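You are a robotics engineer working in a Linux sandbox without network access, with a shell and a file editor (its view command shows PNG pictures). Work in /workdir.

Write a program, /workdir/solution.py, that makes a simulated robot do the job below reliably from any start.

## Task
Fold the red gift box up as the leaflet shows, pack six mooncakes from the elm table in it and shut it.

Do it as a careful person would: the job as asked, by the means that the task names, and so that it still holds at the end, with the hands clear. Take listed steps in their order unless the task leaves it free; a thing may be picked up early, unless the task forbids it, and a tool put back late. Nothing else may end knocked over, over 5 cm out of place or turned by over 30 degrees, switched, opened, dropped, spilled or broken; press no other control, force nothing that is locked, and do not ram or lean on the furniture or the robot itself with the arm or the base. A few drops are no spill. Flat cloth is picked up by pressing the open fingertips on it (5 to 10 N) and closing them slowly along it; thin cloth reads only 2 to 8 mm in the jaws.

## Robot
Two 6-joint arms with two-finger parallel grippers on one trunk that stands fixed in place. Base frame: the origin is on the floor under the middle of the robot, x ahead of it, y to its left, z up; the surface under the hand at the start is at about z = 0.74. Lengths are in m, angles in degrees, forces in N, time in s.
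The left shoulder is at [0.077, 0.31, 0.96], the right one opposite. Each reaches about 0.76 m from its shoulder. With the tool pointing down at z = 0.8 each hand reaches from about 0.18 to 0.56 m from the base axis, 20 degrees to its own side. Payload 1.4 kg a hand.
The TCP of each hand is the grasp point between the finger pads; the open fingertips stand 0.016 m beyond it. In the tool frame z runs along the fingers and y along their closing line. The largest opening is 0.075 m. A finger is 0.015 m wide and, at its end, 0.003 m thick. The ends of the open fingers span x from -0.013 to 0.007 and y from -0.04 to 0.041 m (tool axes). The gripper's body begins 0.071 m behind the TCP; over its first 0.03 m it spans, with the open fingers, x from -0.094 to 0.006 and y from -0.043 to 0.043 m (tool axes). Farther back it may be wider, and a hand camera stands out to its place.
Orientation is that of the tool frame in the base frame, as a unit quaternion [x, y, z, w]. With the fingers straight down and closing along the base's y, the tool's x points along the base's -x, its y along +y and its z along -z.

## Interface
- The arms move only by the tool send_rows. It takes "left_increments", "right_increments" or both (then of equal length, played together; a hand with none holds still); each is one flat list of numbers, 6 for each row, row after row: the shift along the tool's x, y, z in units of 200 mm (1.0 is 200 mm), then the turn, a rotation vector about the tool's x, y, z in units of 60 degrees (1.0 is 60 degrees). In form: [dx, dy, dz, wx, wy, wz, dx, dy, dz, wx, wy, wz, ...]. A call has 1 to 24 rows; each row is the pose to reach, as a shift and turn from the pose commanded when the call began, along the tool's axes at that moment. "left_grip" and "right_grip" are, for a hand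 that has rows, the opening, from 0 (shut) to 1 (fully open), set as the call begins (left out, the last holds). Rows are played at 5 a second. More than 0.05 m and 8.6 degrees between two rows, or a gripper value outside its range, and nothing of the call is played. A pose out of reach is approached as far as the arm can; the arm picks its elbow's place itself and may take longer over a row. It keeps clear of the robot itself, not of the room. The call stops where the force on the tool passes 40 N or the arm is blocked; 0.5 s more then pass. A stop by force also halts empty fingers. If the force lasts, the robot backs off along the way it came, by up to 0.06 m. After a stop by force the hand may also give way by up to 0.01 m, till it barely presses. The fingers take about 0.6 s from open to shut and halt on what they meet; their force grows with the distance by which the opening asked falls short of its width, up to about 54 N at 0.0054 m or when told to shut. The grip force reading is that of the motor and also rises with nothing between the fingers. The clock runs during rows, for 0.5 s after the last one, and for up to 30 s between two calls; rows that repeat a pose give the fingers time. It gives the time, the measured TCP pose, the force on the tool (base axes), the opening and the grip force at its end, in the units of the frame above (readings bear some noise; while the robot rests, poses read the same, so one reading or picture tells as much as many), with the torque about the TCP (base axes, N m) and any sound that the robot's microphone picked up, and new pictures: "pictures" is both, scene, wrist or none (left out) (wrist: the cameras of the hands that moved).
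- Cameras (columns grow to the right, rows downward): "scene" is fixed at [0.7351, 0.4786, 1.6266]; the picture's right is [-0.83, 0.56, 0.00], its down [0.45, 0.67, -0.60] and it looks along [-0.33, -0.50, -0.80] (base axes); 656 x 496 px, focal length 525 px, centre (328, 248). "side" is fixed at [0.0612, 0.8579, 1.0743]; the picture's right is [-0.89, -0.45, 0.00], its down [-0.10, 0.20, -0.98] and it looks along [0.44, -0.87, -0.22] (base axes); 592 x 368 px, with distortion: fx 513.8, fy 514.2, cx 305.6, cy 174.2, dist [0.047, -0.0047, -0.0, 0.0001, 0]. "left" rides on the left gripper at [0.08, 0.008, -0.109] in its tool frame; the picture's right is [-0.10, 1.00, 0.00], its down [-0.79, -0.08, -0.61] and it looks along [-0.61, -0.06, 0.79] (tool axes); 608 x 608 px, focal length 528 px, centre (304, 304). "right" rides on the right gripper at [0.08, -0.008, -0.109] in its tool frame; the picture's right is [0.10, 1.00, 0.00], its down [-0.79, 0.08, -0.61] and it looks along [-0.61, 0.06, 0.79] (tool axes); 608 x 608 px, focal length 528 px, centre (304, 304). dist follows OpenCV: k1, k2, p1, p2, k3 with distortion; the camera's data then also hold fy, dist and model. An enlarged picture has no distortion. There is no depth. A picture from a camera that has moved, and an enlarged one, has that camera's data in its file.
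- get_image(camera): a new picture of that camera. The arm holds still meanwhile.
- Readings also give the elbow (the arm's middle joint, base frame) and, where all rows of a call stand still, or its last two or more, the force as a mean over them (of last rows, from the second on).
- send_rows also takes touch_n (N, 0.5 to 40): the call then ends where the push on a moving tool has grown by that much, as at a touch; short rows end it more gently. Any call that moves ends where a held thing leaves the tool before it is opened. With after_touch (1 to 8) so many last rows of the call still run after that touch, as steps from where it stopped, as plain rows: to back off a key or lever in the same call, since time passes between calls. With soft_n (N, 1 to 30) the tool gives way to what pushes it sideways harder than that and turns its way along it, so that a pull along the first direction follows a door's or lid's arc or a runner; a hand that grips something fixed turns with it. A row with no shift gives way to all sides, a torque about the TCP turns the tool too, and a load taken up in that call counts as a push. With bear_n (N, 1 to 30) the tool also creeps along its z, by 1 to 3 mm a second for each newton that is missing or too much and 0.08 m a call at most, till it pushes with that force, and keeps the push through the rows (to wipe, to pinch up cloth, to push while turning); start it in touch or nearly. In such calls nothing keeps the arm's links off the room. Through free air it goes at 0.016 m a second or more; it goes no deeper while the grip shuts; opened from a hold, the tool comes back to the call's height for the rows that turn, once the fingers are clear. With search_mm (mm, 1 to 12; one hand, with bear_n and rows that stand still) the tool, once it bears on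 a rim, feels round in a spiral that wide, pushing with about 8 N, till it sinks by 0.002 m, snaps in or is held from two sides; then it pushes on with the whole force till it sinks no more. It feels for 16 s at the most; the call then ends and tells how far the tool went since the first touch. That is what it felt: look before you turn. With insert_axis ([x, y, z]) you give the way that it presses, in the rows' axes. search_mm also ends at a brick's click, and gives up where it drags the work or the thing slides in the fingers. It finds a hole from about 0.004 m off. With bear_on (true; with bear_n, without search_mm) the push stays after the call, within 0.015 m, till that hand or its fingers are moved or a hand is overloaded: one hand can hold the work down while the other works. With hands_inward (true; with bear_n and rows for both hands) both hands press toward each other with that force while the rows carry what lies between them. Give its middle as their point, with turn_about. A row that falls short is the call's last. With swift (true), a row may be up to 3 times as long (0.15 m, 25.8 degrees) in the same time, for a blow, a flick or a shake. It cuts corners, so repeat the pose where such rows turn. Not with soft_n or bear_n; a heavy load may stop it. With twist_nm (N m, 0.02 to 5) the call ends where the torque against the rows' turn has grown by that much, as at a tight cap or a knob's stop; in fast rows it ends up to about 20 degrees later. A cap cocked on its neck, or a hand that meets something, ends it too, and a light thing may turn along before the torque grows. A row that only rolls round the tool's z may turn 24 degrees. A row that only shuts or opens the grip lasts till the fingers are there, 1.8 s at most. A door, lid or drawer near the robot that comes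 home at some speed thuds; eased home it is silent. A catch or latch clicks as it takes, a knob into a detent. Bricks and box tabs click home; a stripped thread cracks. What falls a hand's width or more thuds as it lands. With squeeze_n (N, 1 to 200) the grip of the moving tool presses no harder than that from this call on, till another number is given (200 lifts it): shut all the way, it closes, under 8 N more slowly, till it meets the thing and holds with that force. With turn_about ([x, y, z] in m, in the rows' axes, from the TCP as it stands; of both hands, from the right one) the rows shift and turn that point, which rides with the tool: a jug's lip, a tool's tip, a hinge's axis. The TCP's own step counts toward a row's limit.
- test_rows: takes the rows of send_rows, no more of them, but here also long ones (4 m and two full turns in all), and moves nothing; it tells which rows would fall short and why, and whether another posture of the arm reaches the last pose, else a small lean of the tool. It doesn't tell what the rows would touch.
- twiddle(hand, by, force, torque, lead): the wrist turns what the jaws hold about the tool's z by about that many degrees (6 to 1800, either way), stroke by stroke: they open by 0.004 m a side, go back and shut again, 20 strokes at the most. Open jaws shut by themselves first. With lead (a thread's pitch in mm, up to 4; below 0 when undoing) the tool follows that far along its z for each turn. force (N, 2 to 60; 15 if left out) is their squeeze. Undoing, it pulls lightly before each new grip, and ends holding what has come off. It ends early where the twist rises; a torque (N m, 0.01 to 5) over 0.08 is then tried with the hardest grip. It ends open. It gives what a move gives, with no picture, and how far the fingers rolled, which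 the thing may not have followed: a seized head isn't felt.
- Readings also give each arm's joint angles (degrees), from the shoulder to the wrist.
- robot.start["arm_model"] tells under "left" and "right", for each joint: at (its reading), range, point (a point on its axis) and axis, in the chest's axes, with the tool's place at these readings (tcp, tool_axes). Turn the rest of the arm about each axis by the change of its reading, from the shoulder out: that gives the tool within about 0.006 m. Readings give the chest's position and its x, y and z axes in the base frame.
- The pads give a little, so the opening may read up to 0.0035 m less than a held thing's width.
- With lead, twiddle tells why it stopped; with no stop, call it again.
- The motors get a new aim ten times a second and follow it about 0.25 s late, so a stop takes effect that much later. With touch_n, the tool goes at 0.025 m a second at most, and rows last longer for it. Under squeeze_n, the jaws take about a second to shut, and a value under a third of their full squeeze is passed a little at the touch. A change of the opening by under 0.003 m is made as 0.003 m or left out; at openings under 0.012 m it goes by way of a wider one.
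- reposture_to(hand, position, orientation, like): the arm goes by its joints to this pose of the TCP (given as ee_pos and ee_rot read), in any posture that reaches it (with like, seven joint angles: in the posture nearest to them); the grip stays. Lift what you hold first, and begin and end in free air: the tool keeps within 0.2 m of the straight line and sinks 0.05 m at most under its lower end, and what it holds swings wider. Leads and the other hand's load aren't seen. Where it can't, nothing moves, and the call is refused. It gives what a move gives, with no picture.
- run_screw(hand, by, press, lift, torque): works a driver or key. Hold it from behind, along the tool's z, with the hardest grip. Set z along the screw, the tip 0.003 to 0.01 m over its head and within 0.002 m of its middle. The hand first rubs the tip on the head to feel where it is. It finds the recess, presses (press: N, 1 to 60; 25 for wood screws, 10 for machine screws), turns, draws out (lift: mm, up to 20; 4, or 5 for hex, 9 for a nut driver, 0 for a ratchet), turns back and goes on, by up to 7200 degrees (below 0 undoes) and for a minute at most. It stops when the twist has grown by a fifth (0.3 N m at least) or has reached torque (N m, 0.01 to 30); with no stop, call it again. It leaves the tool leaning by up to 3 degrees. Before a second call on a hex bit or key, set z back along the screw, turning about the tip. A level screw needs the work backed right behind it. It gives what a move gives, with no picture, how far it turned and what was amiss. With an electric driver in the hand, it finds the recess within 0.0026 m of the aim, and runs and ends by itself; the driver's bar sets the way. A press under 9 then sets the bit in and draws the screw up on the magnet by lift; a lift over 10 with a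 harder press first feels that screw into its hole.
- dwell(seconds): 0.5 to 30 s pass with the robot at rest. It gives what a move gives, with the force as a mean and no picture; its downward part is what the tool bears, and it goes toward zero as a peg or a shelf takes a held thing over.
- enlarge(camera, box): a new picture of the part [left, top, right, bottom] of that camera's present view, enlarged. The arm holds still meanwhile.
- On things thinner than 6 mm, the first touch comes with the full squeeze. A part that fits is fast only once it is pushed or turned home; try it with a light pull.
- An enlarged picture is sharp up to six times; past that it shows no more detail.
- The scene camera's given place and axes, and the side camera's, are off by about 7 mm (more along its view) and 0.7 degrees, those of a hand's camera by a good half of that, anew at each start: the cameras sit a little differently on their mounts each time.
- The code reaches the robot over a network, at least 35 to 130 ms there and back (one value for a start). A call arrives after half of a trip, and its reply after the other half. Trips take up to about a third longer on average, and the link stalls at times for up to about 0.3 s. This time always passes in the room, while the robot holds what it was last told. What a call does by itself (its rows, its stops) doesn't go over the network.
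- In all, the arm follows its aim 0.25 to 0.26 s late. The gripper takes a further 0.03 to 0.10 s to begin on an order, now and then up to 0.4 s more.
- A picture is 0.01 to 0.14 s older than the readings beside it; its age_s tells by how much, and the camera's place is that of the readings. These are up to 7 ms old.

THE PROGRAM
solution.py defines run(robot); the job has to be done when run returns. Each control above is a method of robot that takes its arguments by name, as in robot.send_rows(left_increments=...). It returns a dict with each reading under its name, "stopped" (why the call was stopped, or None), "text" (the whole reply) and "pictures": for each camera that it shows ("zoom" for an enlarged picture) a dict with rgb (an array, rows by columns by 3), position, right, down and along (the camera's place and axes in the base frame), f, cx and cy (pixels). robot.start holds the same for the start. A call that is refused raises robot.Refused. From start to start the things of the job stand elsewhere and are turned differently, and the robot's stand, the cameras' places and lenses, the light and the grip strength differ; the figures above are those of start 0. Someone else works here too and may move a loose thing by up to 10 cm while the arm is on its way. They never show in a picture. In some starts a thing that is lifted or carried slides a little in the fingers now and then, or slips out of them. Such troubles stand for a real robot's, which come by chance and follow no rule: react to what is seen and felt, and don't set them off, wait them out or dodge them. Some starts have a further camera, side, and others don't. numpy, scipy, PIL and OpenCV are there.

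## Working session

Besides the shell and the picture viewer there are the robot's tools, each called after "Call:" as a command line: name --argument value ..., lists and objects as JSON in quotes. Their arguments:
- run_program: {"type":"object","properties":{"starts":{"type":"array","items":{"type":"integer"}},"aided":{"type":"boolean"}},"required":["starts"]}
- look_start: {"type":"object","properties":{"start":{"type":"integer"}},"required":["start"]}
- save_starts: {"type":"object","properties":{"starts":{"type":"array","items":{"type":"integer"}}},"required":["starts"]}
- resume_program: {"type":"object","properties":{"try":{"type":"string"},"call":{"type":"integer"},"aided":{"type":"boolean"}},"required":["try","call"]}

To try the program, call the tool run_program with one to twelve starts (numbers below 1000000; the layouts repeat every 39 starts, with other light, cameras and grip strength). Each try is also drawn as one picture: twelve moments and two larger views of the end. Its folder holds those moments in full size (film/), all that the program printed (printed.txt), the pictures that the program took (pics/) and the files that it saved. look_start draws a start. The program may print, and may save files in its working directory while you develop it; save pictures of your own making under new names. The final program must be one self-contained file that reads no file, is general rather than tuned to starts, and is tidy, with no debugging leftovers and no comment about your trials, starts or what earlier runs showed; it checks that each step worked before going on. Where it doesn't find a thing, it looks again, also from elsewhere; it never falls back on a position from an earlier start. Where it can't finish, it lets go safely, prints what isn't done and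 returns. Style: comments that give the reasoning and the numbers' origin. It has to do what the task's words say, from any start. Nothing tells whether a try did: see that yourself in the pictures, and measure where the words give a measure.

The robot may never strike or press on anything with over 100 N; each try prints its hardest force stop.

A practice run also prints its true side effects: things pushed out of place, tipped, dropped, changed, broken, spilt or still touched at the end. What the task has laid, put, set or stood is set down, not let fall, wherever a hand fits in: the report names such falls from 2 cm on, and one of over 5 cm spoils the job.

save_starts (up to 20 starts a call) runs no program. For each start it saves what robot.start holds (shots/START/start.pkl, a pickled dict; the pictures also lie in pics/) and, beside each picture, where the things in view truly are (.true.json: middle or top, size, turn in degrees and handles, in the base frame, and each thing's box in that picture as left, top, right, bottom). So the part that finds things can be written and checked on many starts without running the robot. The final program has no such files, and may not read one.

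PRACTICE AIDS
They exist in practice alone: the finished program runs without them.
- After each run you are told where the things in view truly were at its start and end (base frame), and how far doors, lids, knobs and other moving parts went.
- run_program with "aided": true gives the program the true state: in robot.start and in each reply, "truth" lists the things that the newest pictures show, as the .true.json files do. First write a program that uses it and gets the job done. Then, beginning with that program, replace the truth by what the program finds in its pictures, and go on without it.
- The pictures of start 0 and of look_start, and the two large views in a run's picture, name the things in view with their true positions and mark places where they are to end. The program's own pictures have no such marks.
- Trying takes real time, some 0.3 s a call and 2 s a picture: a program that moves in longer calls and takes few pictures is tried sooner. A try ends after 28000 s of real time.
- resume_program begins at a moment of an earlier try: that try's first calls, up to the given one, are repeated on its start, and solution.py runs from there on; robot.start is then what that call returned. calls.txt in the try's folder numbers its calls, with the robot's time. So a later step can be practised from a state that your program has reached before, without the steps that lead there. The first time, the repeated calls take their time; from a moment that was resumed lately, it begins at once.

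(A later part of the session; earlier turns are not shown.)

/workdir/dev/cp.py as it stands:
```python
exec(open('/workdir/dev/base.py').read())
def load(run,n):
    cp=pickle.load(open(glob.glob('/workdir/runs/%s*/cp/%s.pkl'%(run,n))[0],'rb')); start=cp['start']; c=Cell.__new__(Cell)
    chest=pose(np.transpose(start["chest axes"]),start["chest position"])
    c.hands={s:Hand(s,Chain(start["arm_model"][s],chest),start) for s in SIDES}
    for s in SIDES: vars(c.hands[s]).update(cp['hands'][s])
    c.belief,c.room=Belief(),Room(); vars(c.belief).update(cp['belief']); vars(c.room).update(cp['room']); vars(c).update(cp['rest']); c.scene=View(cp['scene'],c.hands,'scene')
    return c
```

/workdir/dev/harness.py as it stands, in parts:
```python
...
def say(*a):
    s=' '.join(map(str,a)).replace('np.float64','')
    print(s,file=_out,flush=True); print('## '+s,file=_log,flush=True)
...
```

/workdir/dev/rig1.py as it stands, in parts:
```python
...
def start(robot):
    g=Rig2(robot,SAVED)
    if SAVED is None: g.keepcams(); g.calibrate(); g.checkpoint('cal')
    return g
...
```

```bash
cd /workdir; sed -n 520,1002p src/6_steps.py; cat src/7_main.py
```

```text
        return ahead / 300 + abs(raised) / 200


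class FoldFlap(FoldTab):
    """The flap is left short of square: its spring against the front wall is what keeps the lid shut."""

    sides = ("right",)
    grid = [(30, 20, 10), (0, -0.04, 0.04), SLANTS, FLIPS]
    name, place = "flap", (0.42, 0.06, 166)

    def __init__(self, cell):
        self.cell, self.helper = cell, Clamp(cell)

    def keys(self, low, *how):
        bite, rest = Bite("flap", *how), self.folds
        start = bite.held(rest, 0.016, width=0.034)

        def at(raised, angle, **rest):
            return bite.held({"back": raised / 2, "lid": raised / 2, "flap": angle}, 0.017, **rest)

        return [start.but(back=0.05), start, start.but(width=0.004),
                at((low + rest["back"] + rest["lid"]) / 2, max(60, rest["flap"])), at(low, 95),
                at(low, 120, force=2 * Y - 2 * Z), at(45, 68), at(45, 68, width=0.022).but(back=0.05)]

    def cost(self, low, along, slant, flip):
        return (30 - low) / 200 + abs(slant) / 400


def shut_by(gap, flap=70):
    """The creases with the lid so many degrees short of level."""
    return {"back": 88, "lid": 92 - gap, "flap": flap}


class PushLid(Task):
    """The shut fingers sweep the back wall upright from behind, push the lid over, and brace the wall."""

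    grid = [(45, 55), SLANTS[:5], FLIPS]

    def keys(self, lean, *how):
        def finger(point, tilt, force, folds):
            return beak("back", point, 2 * heading(90 - tilt)[1::-1], force, *how, folds)

        def on(back, lid, out, tilt, force=(0, 0), off=1):
            folds = {"back": back, "lid": lid}
            return finger(outside("lid", out, folds, off), tilt, force, folds)

        back, lid = self.folds["back"], self.folds["lid"]
        if lid < 40:
            behind = np.interp(back + lid, [30, 60], [0, 28])  # a lid that stands high may still be sinking back
            sweep = [on(back, lid, 175, 55, off=25 + behind), on(back, lid, 112, 55, off=22 + behind),
                     on(max(back, 30), 40, 108, 55), on(max(back, 45), 55, 85, 52, (1, 0)),
                     on(58, 52, 40, 50, (3, 0)), finger((87, 31), 48, (6, 0), {"back": 72, "lid": 35}),
                     finger((76, 28), 45, (7, 0), {"back": 90, "lid": 30}),
                     on(88, -8, 60, 50, off=25), on(88, 2, 110, 50, off=8),
                     on(88, 30, 80, 45, (4, -3), 0), on(88, 48, 73, 42, (2.7, -2.7), 0), on(88, 60, 65, 42, (1.8, -3), 0)]
        else:
            # A lid that has been shut before gives way sooner than the wall, and its wings would land
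            # on the back ears. So it is pushed close to its crease.
            sweep = [on(back, lid, 90, 55, off=45), on(back, lid, 28, 52, off=20)] + [
                on(np.interp(u, [0, 4], [back, 88]), np.interp(u, [0, 4, 8], [lid, max(lid, 54), 63]), 28, 48,
                   (np.interp(u, [0, 4, 8, 9], [1, 7, 7, 2]), np.interp(u, [0, 3, 8], [0, -1, -7])), 0) for u in range(10)]
        return sweep + [on(88, 66, 52, 42, off=30)] + [
            finger(point, lean, (force, 0), shut_by(20))
            for point, force in (((110, 85), 0), ((105, 27), 0), ((77, 27), 1), ((77, 27), 8), ((100, 32), 0), ((120, 90), 0))]

    def cost(self, lean, slant, flip):
        return abs(slant) / 200


class ShutLid(Task):
    """The left hand lays one finger's face on the flap and the other's tip on the lid, and turns both down.

    So pushed the flap stands well past square, and its edge passes inside the front wall. Before
    that, this hand bears on the front wall's outer edge so that the right one can't push the box away.
    """

    sides = ("left",)
    grid = [SLANTS[:5], FLIPS]
    together = [(np.s_[1:2], np.s_[:12]), (np.s_[2:6], np.s_[11:12]), (np.s_[5:6], np.s_[12:15]), (np.s_[6:12], np.s_[15:17])]
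    place = FoldFlap.place
    TUCKED, SPAN, PACE = 108, 70, (0.008, 6, 6)

    def __init__(self, cell):
        super().__init__(cell)
        self.helper = PushLid(cell)

    def keys(self, slant, flip):
        def key(gap, force, short=0, up=0):
            folds, cover = shut_by(gap, self.TUCKED), self.SPAN * np.sin(np.radians(self.TUCKED - 90)) - CARD / 2 / MM
            tip = outside("flap", cover, folds)
            normal = outside("flap", cover, folds, 1) - tip
            tip = tip + short * (outside("lid", 1, folds) - outside("lid", 0, folds)) + (0, up)
            key = beak("front", tip * [-1, 1], -self.SPAN * normal, force, slant, flip,
                       folds if short < 10 else shut_by(gap))
            return key.but(at=key.width / 2 * np.sign(key.T[1, 1]) * Y)

        def rocked(gap, angle, force, up=0):
            """Lifted straight off, the outer finger would drag the flap out; so the inner one stays and presses."""
            inner = outside("lid", 138 - self.SPAN * np.cos(np.radians(self.TUCKED - 90)), shut_by(gap)) + (0, up)
            across = self.SPAN * heading(angle - gap)[:2]
            key = beak("front", (inner - across) * [-1, 1], across, force, slant, flip, shut_by(gap, 90 + max(angle, 0)))
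            return key.but(at=key.width / 2 * np.sign(key.T[1, 1]) * Y)

        seat, ready = beak("front", (76, 36), (7, 7.5), (0, -8), slant, flip), key(18, (0, 0), 36, 65)
        return [seat.slack([0, -0.012, 0.04]), seat, seat.slack([0, -0.04, 0.004], 0.022), ready.but(-0.05 * Y), ready,
                key(18, (0, -3), 36), key(19, (2, -3), 14), key(22, (7, -4)), key(15, (7, -4.5)), key(7, (7, -4.5)),
                rocked(6, 9, (2, -8)), rocked(1, -4, (0, -9)), rocked(1, -4, (0, 0), 60)]

    def cost(self, slant, flip):
        return abs(slant) / 300

    def do(self, way, aid):
        cell, left = self.cell, self.keys(*way.how)
        cell.travel({"left": left[0], "right": self.helper.keys(*aid.how)[0].but(width=0)})
        cell.glance("left")
        right = self.helper.keys(*aid.how)
        cell.do("left", left[1].slack(back=0.006), left[1].slack(-0.002 * Z), left[1], pace=SLOW)
        cell.do("right", right[1])
        for part in (right[2:7], right[7:12]):
            cell.both({"right": part, "left": [left[1].but(force=left[1].force - key.force * Y) for key in part]},
                      (0.012, 6, 6))
            cell.wait(4)
        cell.belief.expect({"back": 90, "lid": 58})
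        cell.do("left", left[1].slack(), left[1].slack(back=0.022), *left[2:4])
        cell.do("left", left[4], grip=left[4].width, hold=1)
        cell.hands["left"].anchor()
        cell.glance("left")
        cell.do("left", left[5], pace=SLOW)
        cell.do("right", *right[12:15])
        cell.hands["right"].anchor()
        cell.do("right", right[15])
        cell.both({"left": left[6:7], "right": right[15:16]}, self.PACE)
        for extra in (0, 2, 4):
            for key in left[7:10]:
                cell.both({"left": [key.but(force=key.force + extra * Y)],
                           "right": [right[16].but(force=right[16].force - extra * Y)]}, self.PACE, hold=1)
            # If the flap has landed on the rim, it holds the hand some 12 mm too high.
            if cell.tip("left")[2, 3] < key.T[2, 3] + 0.006:
                break
        cell.belief.expect({"back": 86, "lid": 92, "flap": 87})
        cell.both({"left": left[10:12], "right": [right[16].but(force=right[16].force / k) for k in (2, 4)]}, self.PACE)
        cell.wait(3)
        cell.both({"left": [left[11].slack(), left[12]], "right": right[17:]}, STEADY)


class PressLid(Task):
    """Press the lid home near its front edge."""

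    grid = [(0, 15, 30), AZIMUTHS]

    def keys(self, tilt, azimuth):
        key = pressing([0, -0.042, 0.045], tilt, azimuth, 0, 0, 10, touch=LID)
        return [key.slack(0.06 * Z), key.slack(0.004 * Z), key]

    def cost(self, tilt, azimuth):
        return tilt / 200

    def do(self, way, aid):
        cell, keys = self.cell, self.approach(way, aid)
        cell.do(way.side, *keys[1:], pace=(0.008, 6, 4))
        cell.belief.expect({"back": 86, "lid": 95, "flap": 85})
        cell.wait(4)
        cell.do(way.side, *keys[1::-1])


# ------------------------------------------------------------------------------------------------
# Moving the box to where the wrists can reach round it. The box frame stays put during a move.

def moved(key, motion, share, **changes):
    part = blend(on_table(0, 0, 0), shift(TABLE * Z) @ motion, share)
    part = shift(-TABLE * Z) @ part
    return key.but(T=part @ key.T, floor=part, **changes)


class Drag(Task):
    """The flat blank slides under the fingertips of both hands, though by less than half of their way."""

    sides = ("left",)
    PRESS, FOLLOWS, STRIDES = 7, 0.45, (2, 1.4, 0.8)

    def __init__(self, cell, goal, places=(-0.095, -0.05)):
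        super().__init__(cell)
        self.goal, self.motion = goal, inverse(cell.belief.box) @ goal
        self.grid = [places, (0, 0.05), (5, 20, 35), range(90, 271, 45), (0, 180)]
        self.helper = Drag(cell, goal, (0.2, 0.16)) if places[0] < 0 else None

    def keys(self, y, x, *lean):
        key = pressing([x, y, CARD], *lean, 0.03, self.PRESS, touch=("floor",) + FRONT + LID)
        way = apply(self.motion, key.T[:3, 3]) - key.T[:3, 3]
        pull = key.force + 0.4 * self.PRESS * way / max(length(way), 0.02)  # the table's friction
        end = moved(key, self.motion, 1)
        return [key.slack(0.05 * Z), key] + [moved(key, self.motion, u, force=pull) for u in (0.2, 0.6, 1)] + [end.slack(0.05 * Z)]

    def cost(self, y, x, tilt, azimuth, roll):
        return tilt / 200

    def do(self, way, aid):
        cell, keys = self.cell, {way.side: self.keys(*way.how), aid.side: self.helper.keys(*aid.how)}
        cell.travel({side: keys[side][0] for side in keys})
        cell.glance(way.side)
        cell.both({side: [k[1].slack(0.005 * Z), k[1].slack(-0.004 * Z), k[1]] for side, k in keys.items()})
        cell.both({side: k[2:5] for side, k in keys.items()}, (0.015, 6, 6), hold=1)
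        cell.both({side: [k[4].slack(), k[5]] for side, k in keys.items()}, STEADY)
        cell.belief.box = blend(cell.belief.box, self.goal, self.FOLLOWS)
        cell.belief.loosen(0.03)


class Carry(Task):
    """Once a wall stands, one hand slides the box by it."""

    FOLLOWS, STRIDES = 1, (1, 0.55)

    def __init__(self, cell, goal):
        super().__init__(cell)
        self.goal, self.motion = goal, inverse(cell.belief.box) @ goal
        walls = [("side", s) for s in (NEAR, FAR) if self.folds["side", s] > 15]
        self.grid = [["front"] if cell.belief.locked else walls, (0, -0.04, 0.04), SLANTS, FLIPS]

    def keys(self, wall, along, slant, flip):
        if wall == "front":
            above, down = Clamp(self.cell).keys(slant, flip, along)
            key = down
        else:
            bite = Bite(wall, along, slant, flip)
            down, key = astride(bite, self.folds), bite.held({wall: 90}, SIDE_HOLD)
            above = down.slack((0.065 - down.T[2, 3]) * Z)
        end = moved(key, self.motion, 1)
        return ([above, down] + [moved(key.but(0.002 * Z), self.motion, u) for u in (0, 0.33, 0.67, 1)]
                + [end, end.but(back=0.05, width=0.026)])

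    def cost(self, wall, along, slant, flip):
        return abs(slant) / 300 + 2 * abs(along) + 0.3 * (self.folds[wall] < 45)

    def do(self, way, aid):
        cell, side, keys, (wall, *how) = self.cell, way.side, self.approach(way, aid), way.how
        if wall == "front":
            cell.do(side, keys[1], hold=1)
            cell.pinch(side, keys[1], Clamp.THICKNESS)
        else:
            take_side(cell, side, Bite(wall, *how))
            cell.belief.expect({wall: max(self.folds[wall], 48)})
        cell.do(side, *keys[2:7], pace=(0.012, 4, 8), hold=2)
        cell.let_go(side, keys[6])
        cell.belief.box = self.goal
        cell.belief.loosen(0.01)


GOOD, AMPLE = 0.45, 0.65  # a plan that scores less is a reason for a move; one that scores more can't gain by it
PLACES = grid(np.arange(0.36, 0.52, 0.03), np.arange(-0.06, 0.13, 0.03), range(140, 213, 8))


def in_the_way(cell, goal):
    """The cakes that the box would touch as it slides to a pose.

    None where it would touch the leaflet or the wall, or where its middle would leave the table.
    """
    room, box = cell.room, cell.belief.box
    outline = apply(fold(np.degrees(cell.belief["folds"]))[RIM_PANEL[::3]], RIM_AT[::3])
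    poses = blend(box, goal, np.linspace(0, 1, 9))
    points = spread(poses, outline)

    def tight(gaps):
        return gaps[-1] <= min(0.012, gaps[0] + 0.002) or gaps.min() <= min(0.008, gaps[0] - 0.002)

    if tight(np.min([cdist(points[:, ::3].reshape(-1, 3), room.leaflet).reshape(9, -1).min(1) - 0.003,
                     points[..., 1].min(1) - room.end - 0.01,
                     points[..., 0].mean(1) - room.edge - 0.025, poses[:, 0, 3] - room.edge - 0.045], 0)):
        return None
    return [cake for cake in room.loose if tight(from_cakes(points, cake[None]).min(1))]


def better_place(cell, task, now):
    """A move of the box after which a task scores clearly better than now, as a task with its plan; else None.

    Where cakes bar the only good way, the task is to put one of them aside.
    """
    box, best, to_beat, tests, options = cell.belief.box, None, -1, 0, []
    here = np.array([*box[:2, 3], yaw_of(box) % 360])
    costs = (length((PLACES - task.place) / [0.4, 0.5, 200]) + length((PLACES - here) / [2, 2, 800])
             + 3 * np.maximum(cell.room.edge + 0.105 - PLACES[:, 0], 0))  # the floor had better not overhang
    for place, cost in zip(PLACES, costs):
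        goal = on_table(*place)
        cakes = in_the_way(cell, goal) if length((place - here) / [0.02, 0.02, 6]) >= 1 else None
        if cakes is not None and (not cakes or now < 0.2):
            options.append((cost + 0.3 * len(cakes), goal, cakes))
    mover = Drag if max(cell.belief.folds["side", s] for s in (NEAR, FAR)) < 15 else Carry
    for cost, goal, cakes in sorted(options, key=lambda option: option[0]):
        if AMPLE - cost <= to_beat or tests >= 90:
            break
        tests += 1
        with cell.room.without(cakes):
            score = min(task.plan(goal, 16)[0], AMPLE)
        for stride in mover.STRIDES if score > max(now + 0.12, to_beat + cost) else ():
            with cell.room.without(cakes):
                move = mover(cell, blend(box, goal, stride))
                plan = move.plan(box, 20)
            if cakes and plan[0] > 0.2:
                move = MoveCake(cell, cakes[:1], resting_places(cell, cakes[0], goal))
                plan = move.plan(box)
            if plan[0] > 0.2:
                worth = score - cost - (1 - stride * mover.FOLLOWS) / 3
                if worth > to_beat:
                    best, to_beat = (move, plan), worth
                break
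            tests += 3
    return best


# ------------------------------------------------------------------------------------------------
# The cakes. Held with the same tilt at both ends of its way, a cake is set down level.

TILTS = (-20, -10, 0, 8, 18, 30, 40, 46, 50)  # any flatter, and the camera would touch the table
CAKE_SQUEEZE = 4                              # cakes keep a dent from 7 N on


class Put(Task):
    """The jaws round the upper part of a cake, whose top is given in the box frame."""

    grid = [TILTS, range(60, 301, 15)]
    place = FoldFlap.place

    def __init__(self, cell, top):
        self.cell, self.top, self.name = cell, top, (type(self).__name__, *np.round(top[:2], 1))
        self.by_tilt = {(side, way.how[0]): way for side in SIDES for way in self.ways(cell.belief.box, side, 120)[::-1]}

    def grasp(self, tilt, azimuth, width):
        tip = self.top - 0.017 * Z + 0.007 * heading(azimuth) * np.sin(np.radians(tilt))
        return Key(pose(aim(heading(azimuth, tilt), -heading(azimuth)), tip), width, touch=("floor",))

    def keys(self, *how):
        key = self.grasp(*how, 0.054)
        return [key.but(0.055 * Z), key.but(0.025 * Z), key]


class Pick(Put):
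    def __init__(self, cell, cake):
        self.cake = cake
        with cell.room.without([cake]):
            super().__init__(cell, apply(inverse(cell.belief.box), cake))

    def keys(self, *how):
        key = self.grasp(*how, 0.068)
        return [key.but(0.03 * Z, back=0.06), key.but(0.03 * Z), key]

    def pairs(self, put):
        """The ways to take this cake and to set it down that go together, each with its score."""
        return [(min(way.score, put.by_tilt[tilt].score), way, put.by_tilt[tilt])
                for tilt, way in self.by_tilt.items() if tilt in put.by_tilt]


def carriage(cell, side, start, end):
    """Keys from over one place to over another, with their margin and their cost.

    A cake may slip, so it goes round the lid and no higher than it and the hand have to.
    """
    box, folds, hand = cell.belief.box, cell.belief.folds, cell.hands[side]
    outline = apply(fold(np.degrees(cell.belief["folds"]))[RIM_PANEL], RIM_AT)
    cakes, rises, options = cell.room.all_cakes(box), np.arange(0, 0.13, 0.015), []
    tops, a, b = apply(inverse(box), cakes), start.T[:3, 3], end.T[:3, 3]

    def judge(shares, places, heights, berth):
        turns = turn(Z, shares * yaw_of(end.T @ inverse(start.T))) @ start.T[:3, :3]
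        keys = [Key(T, 2 * CAKE_RADIUS) for T in pose(turns, np.column_stack([places, heights]))]
        batch = Batch(keys, folds)
        q = cell.joints(side, batch, box)[0]
        clear = cell.clearance(side, batch, np.arange(len(keys)), box, q, q, cakes, berth)[0]
        return np.fmin(hand.spare(q), clear), keys

    for via in [(a + b)[:2] / 2, *grid((0.17, -0.17), (a[1], a[1] / 2))]:
        corners = np.array([a[:2], via, (via[0], (via[1] + b[1]) / 2), b[:2]])
        run = np.r_[0, np.cumsum(length(np.diff(corners, axis=0)))]
        shares = np.linspace(0, 1, int(run[-1] / 0.02) + 2)
        places = np.column_stack([np.interp(shares * run[-1], run, corners[:, k]) for k in (0, 1)])
        berth = np.minimum(0.25 * run[-1] * np.minimum(shares, 1 - shares), 0.012)
        below = np.maximum(np.where(cdist(places, outline[:, :2]) < 0.04, outline[:, 2], 0).max(1),
                           np.where(cdist(places, tops[:, :2]) < 0.062, tops[:, 2], 0).max(1, initial=0))
        heights = (below + 0.011 + a[2])[:, None] + rises
        shares_, places_, berth_ = (np.repeat(values, len(rises), 0) for values in (shares, places, berth))
        margins = judge(shares_, places_, heights.ravel(), berth_)[0].reshape(heights.shape)
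        lowest = np.argmax(margins > np.minimum(margins.max(1, keepdims=True) - 0.1, AMPLE), 1)
        heights = ndimage.maximum_filter1d(heights[:, 0] + rises[lowest], 3)
        margins, keys = judge(shares, places, heights, berth)
        options.append((margins.min(), 2 * heights.max() + 0.3 * run[-1], keys))
    return max(options, key=lambda option: min(option[0], AMPLE) - option[1])


def resting_places(cell, cake, goal):
    """The nearest free places for a cake that an arm reaches well, clear of the box's way to a goal.

    Other things lie on the table's left part, so there only a place where a cake has been will do.
    """
    room, box = cell.room, cell.belief.box
    places = grid(np.arange(room.edge + 0.05, 0.62, 0.03), np.arange(room.end + 0.07, 0.2, 0.03), [cake[2]])
    places = np.vstack([places, *room.vacated])
    motions = blend(box, goal, np.linspace(0, 1, 5))[:, None] @ fold(np.degrees(cell.belief["folds"]))
    with room.without([cake]):
        gaps = np.min([from_panels(motions, places).min((0, 1)) - 0.055, from_cakes(places, room.all_cakes(box)) - 0.045,
                       cdist(places, room.leaflet).min(1) - 0.08, length(places - cake) - 0.04], 0)
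    reach = length(abs(places[:, :2]) - [0.06, 0.3])  # from the nearer arm's foot
    order = np.argsort(length(places - cake) + 3 * np.maximum(abs(reach - 0.39) - 0.09, 0))
    return list(apply(inverse(box), places[order][gaps[order] > 0][:8]))


class MoveCake(Task):
    """Carry one of some cakes to one of some places, which are given in the box frame."""

    def __init__(self, cell, cakes, places):
        super().__init__(cell)
        self.picks = [Pick(cell, cake) for cake in cakes]
        with cell.room.without(cakes if len(cakes) == 1 else []):
            self.puts = [Put(cell, place) for place in places]

    def course(self, way, aid):
        with self.cell.room.without([way.task.cake]):
            return carriage(self.cell, way.side, way.task.keys(*way.how)[2], aid.task.keys(*aid.how)[2])

    def plan(self, box, count=8):
        def worth(score, way, aid):
            """Cakes that lie far off need a flat hand, for which the box has room only early on."""
            return min(score, AMPLE) - abs(way.how[0] - 18) / 400 + 0.1 * way.task.cake[0]

        options = [(-9, -9, None, None)]
        pairs = [pair for pick in self.picks for put in self.puts for pair in pick.pairs(put)]
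        for score, way, aid in sorted(pairs, key=lambda pair: -worth(*pair))[:count]:
            margin, cost, _ = self.course(way, aid)
            options.append((worth(min(score, margin), way, aid) - cost, min(score, margin), way, aid))
        return max(options, key=lambda option: option[0])[1:]

    def do(self, way, aid):
        cell, room, side, pick = self.cell, self.cell.room, way.side, way.task
        cell.travel({other(side): cell.lookouts(other(side), np.concatenate([way.swept, aid.swept]))[0],
                     side: pick.keys(*way.how)[0]})
        room.notice(cell.belief, cell.belief.admit(cell.picture(side)))
        near = [cake for cake in room.loose if length(cake - pick.cake) < 0.025]
        if not near:
            raise Trouble("a cake isn't where it was")
        pick.cake, pick.top = near[0], apply(inverse(cell.belief.box), near[0])
        picks, puts, keys = pick.keys(*way.how), aid.task.keys(*aid.how), self.course(way, aid)[2]
        cell.do(side, *picks[1:], pace=(0.014, 6, 8), hold=1)
        room.loose = [cake for cake in room.loose if cake is not pick.cake]
        cell.pinch(side, picks[2], 2 * CAKE_RADIUS, CAKE_SQUEEZE)
        try:
            cell.do(side, *keys, pace=(0.03, 7, 12), hold=1, holding=True)
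            cell.hands[side].anchor()
            cell.check_grip(side, 2 * CAKE_RADIUS)
            if in_tray(aid.task.top):
                cell.glance(side)
            cell.do(side, puts[2], pace=SLOW, hold=1, holding=True)
        except Trouble:
            # A cake that is still held goes back, or it would fall when the jaws open.
            if cell.hands[side].width > 0.03:
                nearest = np.argmin([length((key.T - cell.tip(side))[:3, 3]) for key in keys])
                cell.do(side, *keys[nearest::-1], picks[2], hold=1)
            raise
        cell.do(side, puts[2], grip=puts[2].width, squeeze_n=FULL_SQUEEZE, hold=2)
        if in_tray(aid.task.top):
            room.packed.append(aid.task.top)
        else:
            room.loose.append(apply(cell.belief.box, aid.task.top))
        room.vacated.append(pick.cake)
        cell.do(side, *puts[1::-1])


class Pack(MoveCake):
    """Bring a cake to the next free spot; one that has fallen into the box comes first."""

    def __init__(self, cell):
        room = cell.room
        strays = [cake for cake in room.loose if in_tray(apply(inverse(cell.belief.box), cake))]
        super().__init__(cell, strays[:1] or room.loose, room.free_spots()[:1])
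        self.name = f"cake {len(room.packed) + 1}"

    def detour(self, now):
        """Where no wrist can do it in one go: a move of a cake or of the box that helps, with its plan; else None."""
        cell, box, put = self.cell, self.cell.belief.box, self.puts[0]
        for pick in self.picks:
            places = [place for place in resting_places(cell, pick.cake, box)
                      if any(pair[0] > max(now + 0.12, GOOD) for pair in Pick(cell, apply(box, place)).pairs(put))]
            move = MoveCake(cell, [pick.cake], places)
            plan = move.plan(box)
            if plan[0] > now + 0.12:
                return move, plan
        return better_place(cell, put, put.plan(box)[0])


# ------------------------------------------------------------------------------------------------
# The job.

GOES = 7  # at any one step


def next_task(cell):
    """The first of the leaflet's steps that the creases show to be undone; None when the box is shut."""
    folds, goes = cell.belief.folds, cell.goes

    def short(name, wanted, enough):
        """After two goes at a crease, a smaller angle has to do."""
        return folds[name] < (wanted if goes[name] < 2 else enough)

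    opening = 180 - folds["back"] - folds["lid"]
    if not cell.belief.locked:
        if min(folds["side", s] for s in (NEAR, FAR)) < 12:
            return RaiseSides(cell)
        for s in (NEAR, FAR):
            # Laying a side over would crush an ear that is in already.
            if short(("side", s), 84, 78) and max(folds[ear, s] for ear in EARS) < 20:
                return FoldSide(cell, s)
        creased = folds["rim"] + folds["inner"] > 35
        for (ear, wanted, enough), s in itertools.product((("back ear", 81, 72), ("front ear", 72, 55)), (NEAR, FAR)):
            hidden = ear == "front ear" and goes["RollFront"]
            if short((ear, s), enough if creased else wanted, enough) and not hidden:
                return FoldEar(cell, (ear, s))
        if not creased:
            return CreaseRim(cell)
        for s in (NEAR, FAR):
            if folds["side", s] < 82.5 and goes["upright", s] <= goes["RollFront"]:
                return FoldSide(cell, s, ears_in=True)
        return RollFront(cell)
    if opening < 15 and len(cell.room.packed) >= len(SPOTS):
        return PressLid(cell) if opening > 4 or not goes["PressLid"] else None
    if opening > 150 and not cell.room.packed and folds["flap"] < 30:
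        return LiftLid(cell)
    for name in (("wing", FAR), ("wing", NEAR)):
        # Once the flap is in, it bars the hand's way to the wings.
        if short(name, 84, 72) and folds["flap"] < 40:
            return FoldWing(cell, name)
    if short("flap", 56, 45):
        return FoldFlap(cell)
    return Pack(cell) if len(cell.room.packed) < len(SPOTS) else ShutLid(cell)


def advance(cell, task):
    """Do a task, or move the box if the task has too little room where the box stands."""
    goes, (score, way, aid) = cell.goes, task.plan(cell.belief.box)
    if score < GOOD - 0.1 * goes["moves", task.name] and goes["moves", task.name] < 5:
        move = task.detour(score) if isinstance(task, Pack) else better_place(cell, task, score)
        if move:
            goes["moves", task.name] += 1
            task, (score, way, aid) = move
    goes[task.name] += 1
    if score < -0.8:
        raise Trouble("no way is free")
    try:
        task.do(way, aid)
    except Trouble:
        cell.tried.update((its.task.name, its.side, its.how) for its in (way, aid) if its)
        raise


def run(robot):
    cell = Cell(robot)
    try:
        cell.calibrate()
        for _ in range(90):
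            # A cake that isn't known could be swept off the table by the box.
            if cell.room.missing and (cell.goes["search"] < 4 or not cell.room.loose):
                with contextlib.suppress(Trouble):
                    cell.seek_cakes()
            task = next_task(cell)
            if task is None:
                return
            if cell.goes[task.name] >= GOES:
                raise Trouble(f"{task.name} doesn't work out")
            went_well = True
            try:
                advance(cell, task)
            except Trouble as trouble:
                print(f"{task.name}: {trouble}")
                went_well = False
                cell.back_off()
            if cell.clicks >= 2:
                cell.belief.lock()
            cell.look(went_well)
        raise Trouble("it takes too many steps")
    except Trouble as trouble:
        cell.back_off()
        print(f"Not done: {trouble}.")
```

```bash
cd /workdir; cat /tmp/m8.py; ls shots | tr '\n' ' '; ls shots/8/ shots/8/pics; python3 - <<'E'
import json,glob
d=json.load(open(glob.glob('/workdir/shots/8/pics/*scene.true.json')[0]))
print(json.dumps(d)[:2500])
E
```

```text
exec(open('/workdir/dev/cp.py').read())
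import re
for run in ('107_start125','107_start129'):
    out=open('/workdir/runs/%s/out.txt'%run).read(); n=int(re.findall(r'look@(\d+)[^\n]*cakes 1\+5',out)[0]); c=load(run,n); cake=c.room.loose[0]
    print(run,n,cake,'end',c.room.end,'leaf',c.room.leaflet.min(0),c.room.leaflet.max(0))
    p=Pick(c,cake); hows,batch,index,fit,costs,bulk=p.drafts; h=c.hands['right']; box=c.belief.box
    q,cmd=c.joints('right',batch,box)
    with c.room.without([cake]):
      for k,how in enumerate(hows):
        if how[0]>=40 and np.isfinite(q[index[k]]).all() and h.spare(q[index[k]]).min()>-1.5:
            cl=c.clearance('right',batch,index[k],box,q[index[k]],cmd[index[k]],c.room.all_cakes(box))[0]
            print('  ',how,'spare',h.spare(q[index[k]]).round(2),'clear',cl.round(2),'room',c.room.margin(c.centres('right',q[index[k]],batch.width[index[k]])).round(2),q[index[k][-1]].round())
0 1 10 11 12 13 14 15 16 17 18 19 2 20 21 22 23 24 25 26 27 28 29 3 30 31 32 33 34 35 36 37 38 39 4 5 6 7 8 9 shots/8/:
pics
start.pkl

shots/8/pics:
000_left.json
000_left.png
000_left.true.json
000_right.json
000_right.png
000_right.true.json
000_scene.json
000_scene.png
000_scene.true.json
000_side.json
000_side.png
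000_side.true.json
{"time_s": 0.0, "things": [{"name": "red gift box", "centre": [0.482, 0.062, 0.741], "size": [0.193, 0.148, 0.003], "yaw": 169.0, "tilt": 0, "foot_top_z": [0.74, 0.743], "box": [233, 232, 343, 300]}, {"name": "mooncake", "centre": [0.742, -0.255, 0.753], "size": [0.048, 0.048, 0.026], "yaw": -6.0, "tilt": 0, "foot_top_z": [0.74, 0.766], "box": [117, 188, 139, 206]}, {"name": "red gift box inside", "top": [0.482, 0.06, 0.743], "size": [0.166, 0.111], "yaw": 169.0}, {"name": "mooncake", "centre": [0.55, -0.263, 0.753], "size": [0.048, 0.048, 0.026], "yaw": -21.0, "tilt": 0, "foot_top_z": [0.74, 0.766], "box": [201, 167, 222, 186]}, {"name": "mooncake", "centre": [0.468, -0.255, 0.753], "size": [0.048, 0.048, 0.026], "yaw": -67.0, "tilt": 0, "foot_top_z": [0.74, 0.766], "box": [237, 161, 257, 180]}, {"name": "mooncake", "centre": [0.717, 0.33, 0.753], "size": [0.048, 0.048, 0.026], "yaw": -18.0, "tilt": 0, "foot_top_z": [0.74, 0.766], "box": [180, 405, 213, 441]}, {"name": "mooncake", "centre": [0.561, 0.317, 0.753], "size": [0.048, 0.048, 0.026], "yaw": -76.0, "tilt": 0, "foot_top_z": [0.74, 0.766], "box": [277, 364, 308, 396]}, {"name": "mooncake", "centre": [0.447, 0.293, 0.753], "size": [0.048, 0.048, 0.026], "yaw": -110.0, "tilt": 0, "foot_top_z": [0.74, 0.766], "box": [337, 331, 366, 361]}, {"name": "red gift box right lid wing", "centre": [0.342, -0.102, 0.741], "handles": [[0.33, -0.109, 0.741]], "moves": "turns", "axis": [0.19, 0.98, 0.0], "pivot": [0.357, -0.102, 0.741], "now": 0.0, "shut_open": [90.0, 0.0], "box": [310, 183, 331, 218]}, {"name": "red gift box right back ear", "centre": [0.35, -0.009, 0.741], "handles": [[0.35, -0.027, 0.741]], "moves": "turns", "axis": [-0.98, 0.19, 0.0], "pivot": [0.353, 0.014, 0.741], "now": 0.0, "shut_open":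 [90.0, 0.0], "box": [324, 216, 345, 233]}, {"name": "red gift box lid", "centre": [0.448, -0.119, 0.741], "moves": "turns", "axis": [-0.98, 0.19, 0.0], "pivot": [0.46, -0.051, 0.741], "now": 0.0, "shut_open": [90.0, 0.0], "box": [229, 181, 321, 231]}, {"name": "red gift box back wall", "centre": [0.464, -0.031, 0.741], "moves": "turns", "axis": [-0.98, 0.19, 0.0], "pivot": [0.468, -0.011, 0.741], "now": -0.0, "shut_open": [90.0, 0.0], "box": [232, 219, 326, 245]}, {"name": "red gift box lid flap", "centre": [0.432, -0.203, 0.741], "handles": [[0.43, -0.212, 0.741]], "moves": "turns", "axis": [-0.98, 0.19, 0.0], "pivot": [0.435, -0.187, 0.741], "now": 0.0, "shut_open": [90.0, 0.0], "box": [232, 174, 307, 191]
```

```bash
cd /workdir; cat src/3_body.py; grep -n "class Room" -A175 src/4_sight.py
```

```text
# ------------------------------------------------------------------------------------------------
# The robot's shape as balls (x, y, z, radius), for choosing poses that touch nothing and for
# masking the arms in pictures. The sizes are the task's, filled in from pictures of the gripper.

TIP = shift(16 * MM * Z)                          # the fingertips' middle in the tool frame
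JAWS = 75 * MM
STIFFNESS = np.array([80, 80, 80, 10, 10, 10.0])  # N m per radian that a joint lags its command


def finger_balls():
    """One finger in the tip frame, its inner face at y = 0: a wedge that widens away from the camera."""
    balls = []
    for back in (2, 7, 13, 20, 28, 37, 47, 58, 70):
        radius = np.interp(back, [0, 26, 70], [1.5, 3.8, 11])
        heel = np.interp(back, [0, 46, 61, 70], [-6, -40, -55, -88]) + radius
        count = 2 + int((6 - radius - heel) / (radius + 5))
        balls += [(x, radius, -back, radius) for x in np.linspace(6 - radius, heel, count)]
    return np.array(balls) * MM


FINGER = finger_balls()
HAND = np.vstack([FINGER, FINGER * [1, -1, 1, 1],
                  MM * grid((-80, -56, -32, -8), (-30, -10, 10, 30), [-96], [15]),  # the palm
                  MM * grid([-44], [0], (-125, -150, -180), [32]),                  # its motor
                  MM * np.array([(10, 0, -160, 12), (36, 0, -152, 12), (62, 0, -144, 12),
                                 (90, 0, -136, 22)])])                              # the camera
JAW_OF = np.repeat([1, -1, 0], [len(FINGER), len(FINGER), len(HAND) - 2 * len(FINGER)])
FINGER_END = (JAW_OF != 0) & (HAND[:, 2] > -22 * MM)
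ARM_RADII = np.array([0.032] * 3 + [0.04] * 9)
# Enough of a hand's and an arm's balls for a first choice among many poses.
COARSE = np.r_[0, 12, 20, 26, 31, 35, 36, 48, 56, 62, 67, 71, 72, 75, 84, 87:len(HAND) + len(ARM_RADII)]
BULK = np.array([0, 36, 72, 75, 84, 87, 90, 94])  # fewer still: fingertips, palm, motor and camera
RADII = np.r_[HAND[:, 3], ARM_RADII]
# The robot's own check, which halts arms that near each other, takes them for stouter than they are:
# the fingers' roots, the wrist, and the forearm toward the elbow.
GIRTH = RADII.copy()
GIRTH[:len(HAND) - 7] += 0.009 * (HAND[:-7, 2] < -0.05)
GIRTH[len(HAND) + np.r_[-5, 2:9]] = 0.06, 0.06, 0.065, 0.045, 0.055, 0.075, 0.09, 0.09


def hand_centres(T, width):
    return spread(T, HAND[:, :3] + np.multiply.outer(width, np.outer(JAW_OF / 2, Y)))


def body_centres(chain, q, width):
    """The hand, the wrist's motor, the forearm and the upper arm."""
    T, p, a = chain.forward(q)
    # The right arm's axes are the left one's mirror images, but both motors stand out away from the robot.
    p, a, wrist = np.moveaxis(p, -2, 0), np.sign(chain.point[0, 1]) * a[..., 4, :], apply(T, chain.wrist_in_tool)
    arm = ([wrist + 0.035 * a, wrist + 0.068 * a, (wrist + 0.05 * a + p[3]) / 2]
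           + [p[3] + (p[2] - p[3]) * u for u in (0, 0.2, 0.4, 0.6, 0.8, 1)]
           + [p[2] + (p[1] - p[2]) * u for u in (0.25, 0.5, 0.75)])
    return np.concatenate([hand_centres(T @ TIP, width), np.stack(arm, -2)], -2)


def between(a, b):
    """The gap between two arms, each given by the centres of its balls in any number of poses."""
    a, b = (centres[..., COARSE, :].reshape(-1, 3) for centres in (a, b))
    return (cdist(a, b) - np.resize(GIRTH[COARSE], len(a))[:, None] - np.resize(GIRTH[COARSE], len(b))).min()


def from_trunk(centres):
    """The distance from the beam and the arms' feet, as wide as the robot's own check takes them."""
    x, y, z = np.moveaxis(centres, -1, 0)
    beam = np.hypot(np.maximum(x - 0.162, 0), np.maximum(abs(z - 0.8165) - 0.0415, 0))
    feet = np.sqrt((x - 0.06) ** 2 + (abs(y) - 0.3) ** 2 + np.maximum(z - 0.96, 0) ** 2) - 0.07
    return np.minimum(beam, feet)


def from_panels(motions, centres):
    """The distance of each centre from each panel."""
    local = spread(inverse(motions), centres[..., None, :, :]).astype(np.float32)
    return np.hypot(np.maximum(beside(local), 0), np.maximum(abs(local[..., 2] - CARD / 2) - CARD / 2, 0))


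def from_cakes(centres, cakes):
    """The distance of each centre from the nearest cake; cakes are given by the middles of their tops."""
    offsets = centres[..., None, :] - cakes
    return np.hypot(np.maximum(length(offsets[..., :2]) - CAKE_RADIUS, 0), np.maximum(offsets[..., 2], 0)).min(-1, initial=1)
518:class Room:
519-    """The table's near edge, its right end (a wall stands there), the leaflet, and the cakes.
520-
521-    Loose cakes are kept in the base frame and packed ones in the box frame, by the middles of their tops.
522-    """
523-
524-    NARROWEST = -0.43  # the right arm's foot needs so much room, so the wall is no nearer
525-
526-    def __init__(self):
527-        self.edge, self.end, self.leaflet = 0.15, self.NARROWEST, np.array([[1.0, 0, TABLE]])
528-        self.loose, self.packed, self.vacated = [], [], []
529-
530-    def all_cakes(self, box):
531-        return np.reshape(self.loose + [apply(box, cake) for cake in self.packed], (-1, 3))
532-
533-    @contextlib.contextmanager
534-    def without(self, cakes):
535-        """For planning what follows once some cakes have been taken away."""
536-        kept, self.loose = self.loose, [cake for cake in self.loose if all(length(cake - it) > 0.02 for it in cakes)]
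537-        try:
538-            yield
539-        finally:
540-            self.loose = kept
541-
542-    def margin(self, centres):
543-        """For each pose of an arm, its margin from the wall with its sill and from the leaflet."""
544-        centres, radii = centres[:, COARSE], RADII[COARSE]
545-        wall = centres[..., 1] - self.end - 0.02 * (centres[..., 2] > 0.9)
546-        leaflet = cdist(centres.reshape(-1, 3), self.leaflet).min(1).reshape(wall.shape) - 0.005
547-        return (np.minimum(wall, leaflet) - radii).min(1) / 0.02
548-
549-    def survey(self, belief, views):
550-        """Nothing makes a cell look like the table but the table, so one picture's word is enough."""
551-        seen = table = np.zeros(CELLS.shape[:2], bool)
552-        for view in views:
553-            free, warm, _ = from_above(belief, view, TABLE)
554-            seen, table = seen | free, table | (free & (warm > -0.25))
555-        (x, y), (box_x, box_y) = np.moveaxis(CELLS, -1, 0), belief.box[:2, 3]
556-
557-        def border(values, where, start):
558-            """Coming from a start on the table, the last value at which the table shows."""
559-            lines = np.unique(values[where & (values <= start)])[::-2]
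560-            shown = np.array([table[line].sum() > 0.5 * seen[line].sum() > 5
561-                              for line in (where & (values == value) for value in lines)])
562-            return lines[ndimage.binary_opening(shown, np.ones(6))].min(initial=start)
563-
564-        self.edge = border(x, abs(y - box_y) < 0.25, box_x)
565-        self.end = min(border(y, abs(x - self.edge - 0.15) < 0.12, box_y), self.NARROWEST)
566-        standing = disc_mean(seen & ~table & (x > self.edge + 0.25) & (y > self.end + 0.04), 14 * MM) > 0.9
567-        standing = disc_mean(standing, 12 * MM) > 0.001
568-        # The leaflet leans back from its foot, and rises by less than 1.5 in 1.
569-        depth = np.cumsum(standing, 0) * CELL
570-        face = np.dstack([CELLS, TABLE + 1.5 * depth])[::5, ::7][(standing & (depth < 0.13))[::5, ::7]]
571-        self.leaflet = face if len(face) else self.leaflet
572-
573-    @property
574-    def missing(self):
575-        return len(self.loose) + len(self.packed) < len(SPOTS)
576-
577-    def free_spots(self):
578-        return [spot for spot in SPOTS if all(length(spot - cake) > 0.02 for cake in self.packed)]
579-
580-    def notice(self, belief, view):
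581-        """Cakes in a picture replace those known near them, unless seen at a low angle.
582-
583-        A known cake is gone where its place is in plain sight and bare. What seems to lie behind
584-        a panel is the print on it.
585-        """
586-        (found, bare), eye, box = find_cakes(belief, view), belief.camera(view)[0][:3, 3], belief.box
587-
588-        def from_sight(cake):
589-            return from_panels(belief.motions(), cake + np.outer(np.arange(0, 0.25, 0.006), unit(eye - cake))).min()
590-
591-        def gone(cake):
592-            return bare[cell_of(cake)] and from_sight(cake) > 0.016
593-
594-        def steep(cake):
595-            return unit(eye - cake)[2] > 0.55
596-
597-        def fits(cake):
598-            if in_tray(apply(inverse(box), cake)):
599-                return steep(cake)
600-            return from_panels(belief.motions(), cake - np.outer([0, 0.012], Z)).min() > 0.7 * CAKE_RADIUS
601-
602-        found = [cake for cake in found if cake[0] > self.edge + 0.015 and self.end < cake[1] < 0.42
603-                 and from_sight(cake) > 0.002 and fits(cake)]
604-        self.packed = [cake for cake in self.packed if not gone(apply(box, cake))]
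605-        known, self.loose = [cake for cake in self.loose if not gone(cake)], []
606-        for cake in list(filter(steep, found)) + known + found:
607-            if length(self.all_cakes(box) - cake).min(initial=1) > 44 * MM:
608-                spots = [spot for spot in self.free_spots() if length(apply(box, spot) - cake) < 12 * MM]
609-                if spots and belief.locked:
610-                    self.packed += spots
611-                else:
612-                    self.loose.append(cake)
613-        if not self.free_spots():
614-            self.loose = []
```

```bash
cd /workdir; cat > /tmp/far.py <<'E'
import json,glob,pickle,numpy as np
rows=[]
for s in range(39):
    cakes={}; leaf=None
    for f in glob.glob('/workdir/shots/%d/pics/*.true.json'%s):
        for t in json.load(open(f))['things']:
            if t['name']=='mooncake': cakes[tuple(t['centre'][:2])]=1
            if 'leaflet' in t['name']: leaf=t.get('centre')
    st=pickle.load(open('/workdir/shots/%d/start.pkl'%s,'rb'))
    ch=np.array(st['chest position'])
    j={k:np.array(st['arm_model'][k]['joints'][0]['point'] if isinstance(st['arm_model'][k],dict) and 'joints' in st['arm_model'][k] else [0,0,0]) for k in('left','right')}
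    c=np.array(list(cakes))
    r=np.minimum(np.hypot(c[:,0]-.06,c[:,1]-.3),np.hypot(c[:,0]-.06,c[:,1]+.3))
    o=np.argsort(-r)[:2]
    print(s,len(c),ch.round(3),[(tuple(c[k]),round(r[k],3)) for k in o],'leaf',leaf)
E
python3 /tmp/far.py | sed 's/np.float64//g'; python3 - <<'E'
import pickle
st=pickle.load(open('/workdir/shots/8/start.pkl','rb'))
print(st['arm_model']['right'])
E
```

```text
0 6 [-0.   -0.    0.96] [(((0.606), (-0.395)), (0.554)), (((0.598), (0.234)), (0.542))] leaf None
1 6 [ 0.   -0.    0.96] [(((0.676), (0.338)), (0.617)), (((0.661), (-0.288)), (0.601))] leaf None
2 6 [-0.    0.    0.96] [(((0.584), (0.17)), (0.54)), (((0.566), (-0.359)), (0.509))] leaf None
3 6 [-0.   -0.    0.96] [(((0.532), (0.181)), (0.487)), (((0.478), (-0.385)), (0.427))] leaf None
4 6 [0.   0.   0.96] [(((0.464), (0.241)), (0.408)), (((0.394), (-0.388)), (0.345))] leaf None
5 6 [ 0.   -0.    0.96] [(((0.669), (-0.322)), (0.609)), (((0.592), (0.319)), (0.532))] leaf None
6 6 [-0.   -0.    0.96] [(((0.642), (-0.189)), (0.592)), (((0.602), (0.174)), (0.556))] leaf None
7 6 [-0.    0.    0.96] [(((0.469), (-0.456)), (0.438)), (((0.456), (0.127)), (0.432))] leaf None
8 6 [0.   0.   0.96] [(((0.742), (-0.255)), (0.683)), (((0.717), (0.33)), (0.658))] leaf None
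9 6 [0.   0.   0.96] [(((0.612), (-0.326)), (0.553)), (((0.599), (0.31)), (0.539))] leaf None
10 6 [0.   0.   0.96] [(((0.615), (0.279)), (0.555)), (((0.593), (-0.293)), (0.533))] leaf None
11 6 [-0.   -0.    0.96] [(((0.704), (0.161)), (0.659)), (((0.576), (-0.259)), (0.518))] leaf None
12 6 [ 0.   -0.    0.96] [(((0.75), (-0.204)), (0.697)), (((0.675), (0.338)), (0.616))] leaf None
13 6 [0.   0.   0.96] [(((0.54), (0.268)), (0.481)), (((0.484), (-0.183)), (0.44))] leaf None
14 6 [0.   0.   0.96] [(((0.604), (0.269)), (0.545)), (((0.571), (-0.279)), (0.511))] leaf None
15 6 [0.   0.   0.96] [(((0.561), (0.12)), (0.532)), (((0.549), (-0.405)), (0.5))] leaf None
16 6 [0.   0.   0.96] [(((0.597), (-0.35)), (0.539)), (((0.471), (-0.345)), (0.413))] leaf None
17 6 [-0.   -0.    0.96] [(((0.66), (-0.165)), (0.615)), (((0.601), (0.34)), (0.542))] leaf None
18 6 [-0.    0.    0.96] [(((0.662), (0.191)), (0.612)), (((0.664), (-0.361)), (0.607))] leaf None
19 6 [ 0.   -0.    0.96] [(((0.647), (0.256)), (0.589)), (((0.549), (-0.234)), (0.493))] leaf None
20 6 [-0.   -0.    0.96] [(((0.672), (0.268)), (0.613)), (((0.648), (-0.313)), (0.588))] leaf None
21 6 [0.   0.   0.96] [(((0.605), (0.217)), (0.551)), (((0.607), (-0.345)), (0.549))] leaf None
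22 6 [-0.   -0.    0.96] [(((0.603), (-0.332)), (0.544)), (((0.564), (0.232)), (0.509))] leaf None
23 6 [0.   0.   0.96] [(((0.599), (-0.279)), (0.539)), (((0.535), (0.204)), (0.485))] leaf None
24 6 [ 0.   -0.    0.96] [(((0.644), (-0.393)), (0.591)), (((0.634), (0.225)), (0.579))] leaf None
25 6 [ 0.   -0.    0.96] [(((0.595), (-0.231)), (0.539)), (((0.574), (0.227)), (0.519))] leaf None
26 6 [0.   0.   0.96] [(((0.676), (-0.295)), (0.616)), (((0.617), (0.141)), (0.579))] leaf None
27 6 [0.   0.   0.96] [(((0.618), (0.299)), (0.558)), (((0.497), (-0.364)), (0.442))] leaf None
28 6 [-0.   -0.    0.96] [(((0.653), (-0.259)), (0.594)), (((0.513), (0.219)), (0.46))] leaf None
29 6 [0.   0.   0.96] [(((0.574), (0.269)), (0.515)), (((0.56), (-0.355)), (0.503))] leaf None
30 6 [0.   0.   0.96] [(((0.641), (-0.33)), (0.582)), (((0.54), (0.173)), (0.497))] leaf None
31 6 [-0.    0.    0.96] [(((0.633), (-0.259)), (0.574)), (((0.596), (0.273)), (0.537))] leaf None
32 6 [ 0.   -0.    0.96] [(((0.642), (0.145)), (0.602)), (((0.638), (-0.2)), (0.587))] leaf None
33 6 [0.   0.   0.96] [(((0.604), (0.215)), (0.551)), (((0.569), (-0.372)), (0.514))] leaf None
34 6 [ 0.   -0.    0.96] [(((0.474), (-0.276)), (0.415)), (((0.46), (0.279)), (0.401))] leaf None
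35 6 [ 0.   -0.    0.96] [(((0.507), (-0.387)), (0.455)), (((0.512), (0.265)), (0.453))] leaf None
36 6 [-0.    0.    0.96] [(((0.681), (-0.25)), (0.623)), (((0.663), (0.298)), (0.603))] leaf None
37 6 [-0.    0.    0.96] [(((0.582), (0.298)), (0.522)), (((0.553), (-0.317)), (0.493))] leaf None
38 6 [-0.    0.    0.96] [(((0.55), (-0.318)), (0.49)), (((0.52), (0.218)), (0.467))] leaf None
{'at': [34.23, 21.5, 0.0, 85.63, 73.65, 90.35, 34.06], 'range': [[-148.0, 173.0], [-88.0, 118.0], [0.0, 0.0], [2.0, 175.0], [-88.0, 88.0], [2.0, 178.0], [-118.0, 118.0]], 'point': [[0.06, -0.3, -0.0409], [0.0765, -0.2887, 0.0], [0.0765, -0.2887, 0.0], [0.1565, -0.2343, 0.2456], [0.3647, -0.0927, 0.2308], [0.3965, -0.0711, 0.1563], [0.3636, -0.0937, 0.1215]], 'axis': [[0.0, 0.0, 1.0], [-0.5625, 0.8268, 0.0], [0.0, 0.0, 0.0], [-0.5625, 0.8268, 0.0], [-0.5625, 0.8268, 0.0], [-0.8267, -0.5624, 0.0136], [-0.0078, -0.0127, -0.9999]], 'slides': [False, False, False, False, False, False, False], 'tcp': [0.3186, -0.0955, -0.0091], 'tool_axes': [[-1.0, -0.0028, 0.0078], [-0.0029, 0.9999, -0.0127], [-0.0078, -0.0127, -0.9999]]}
```

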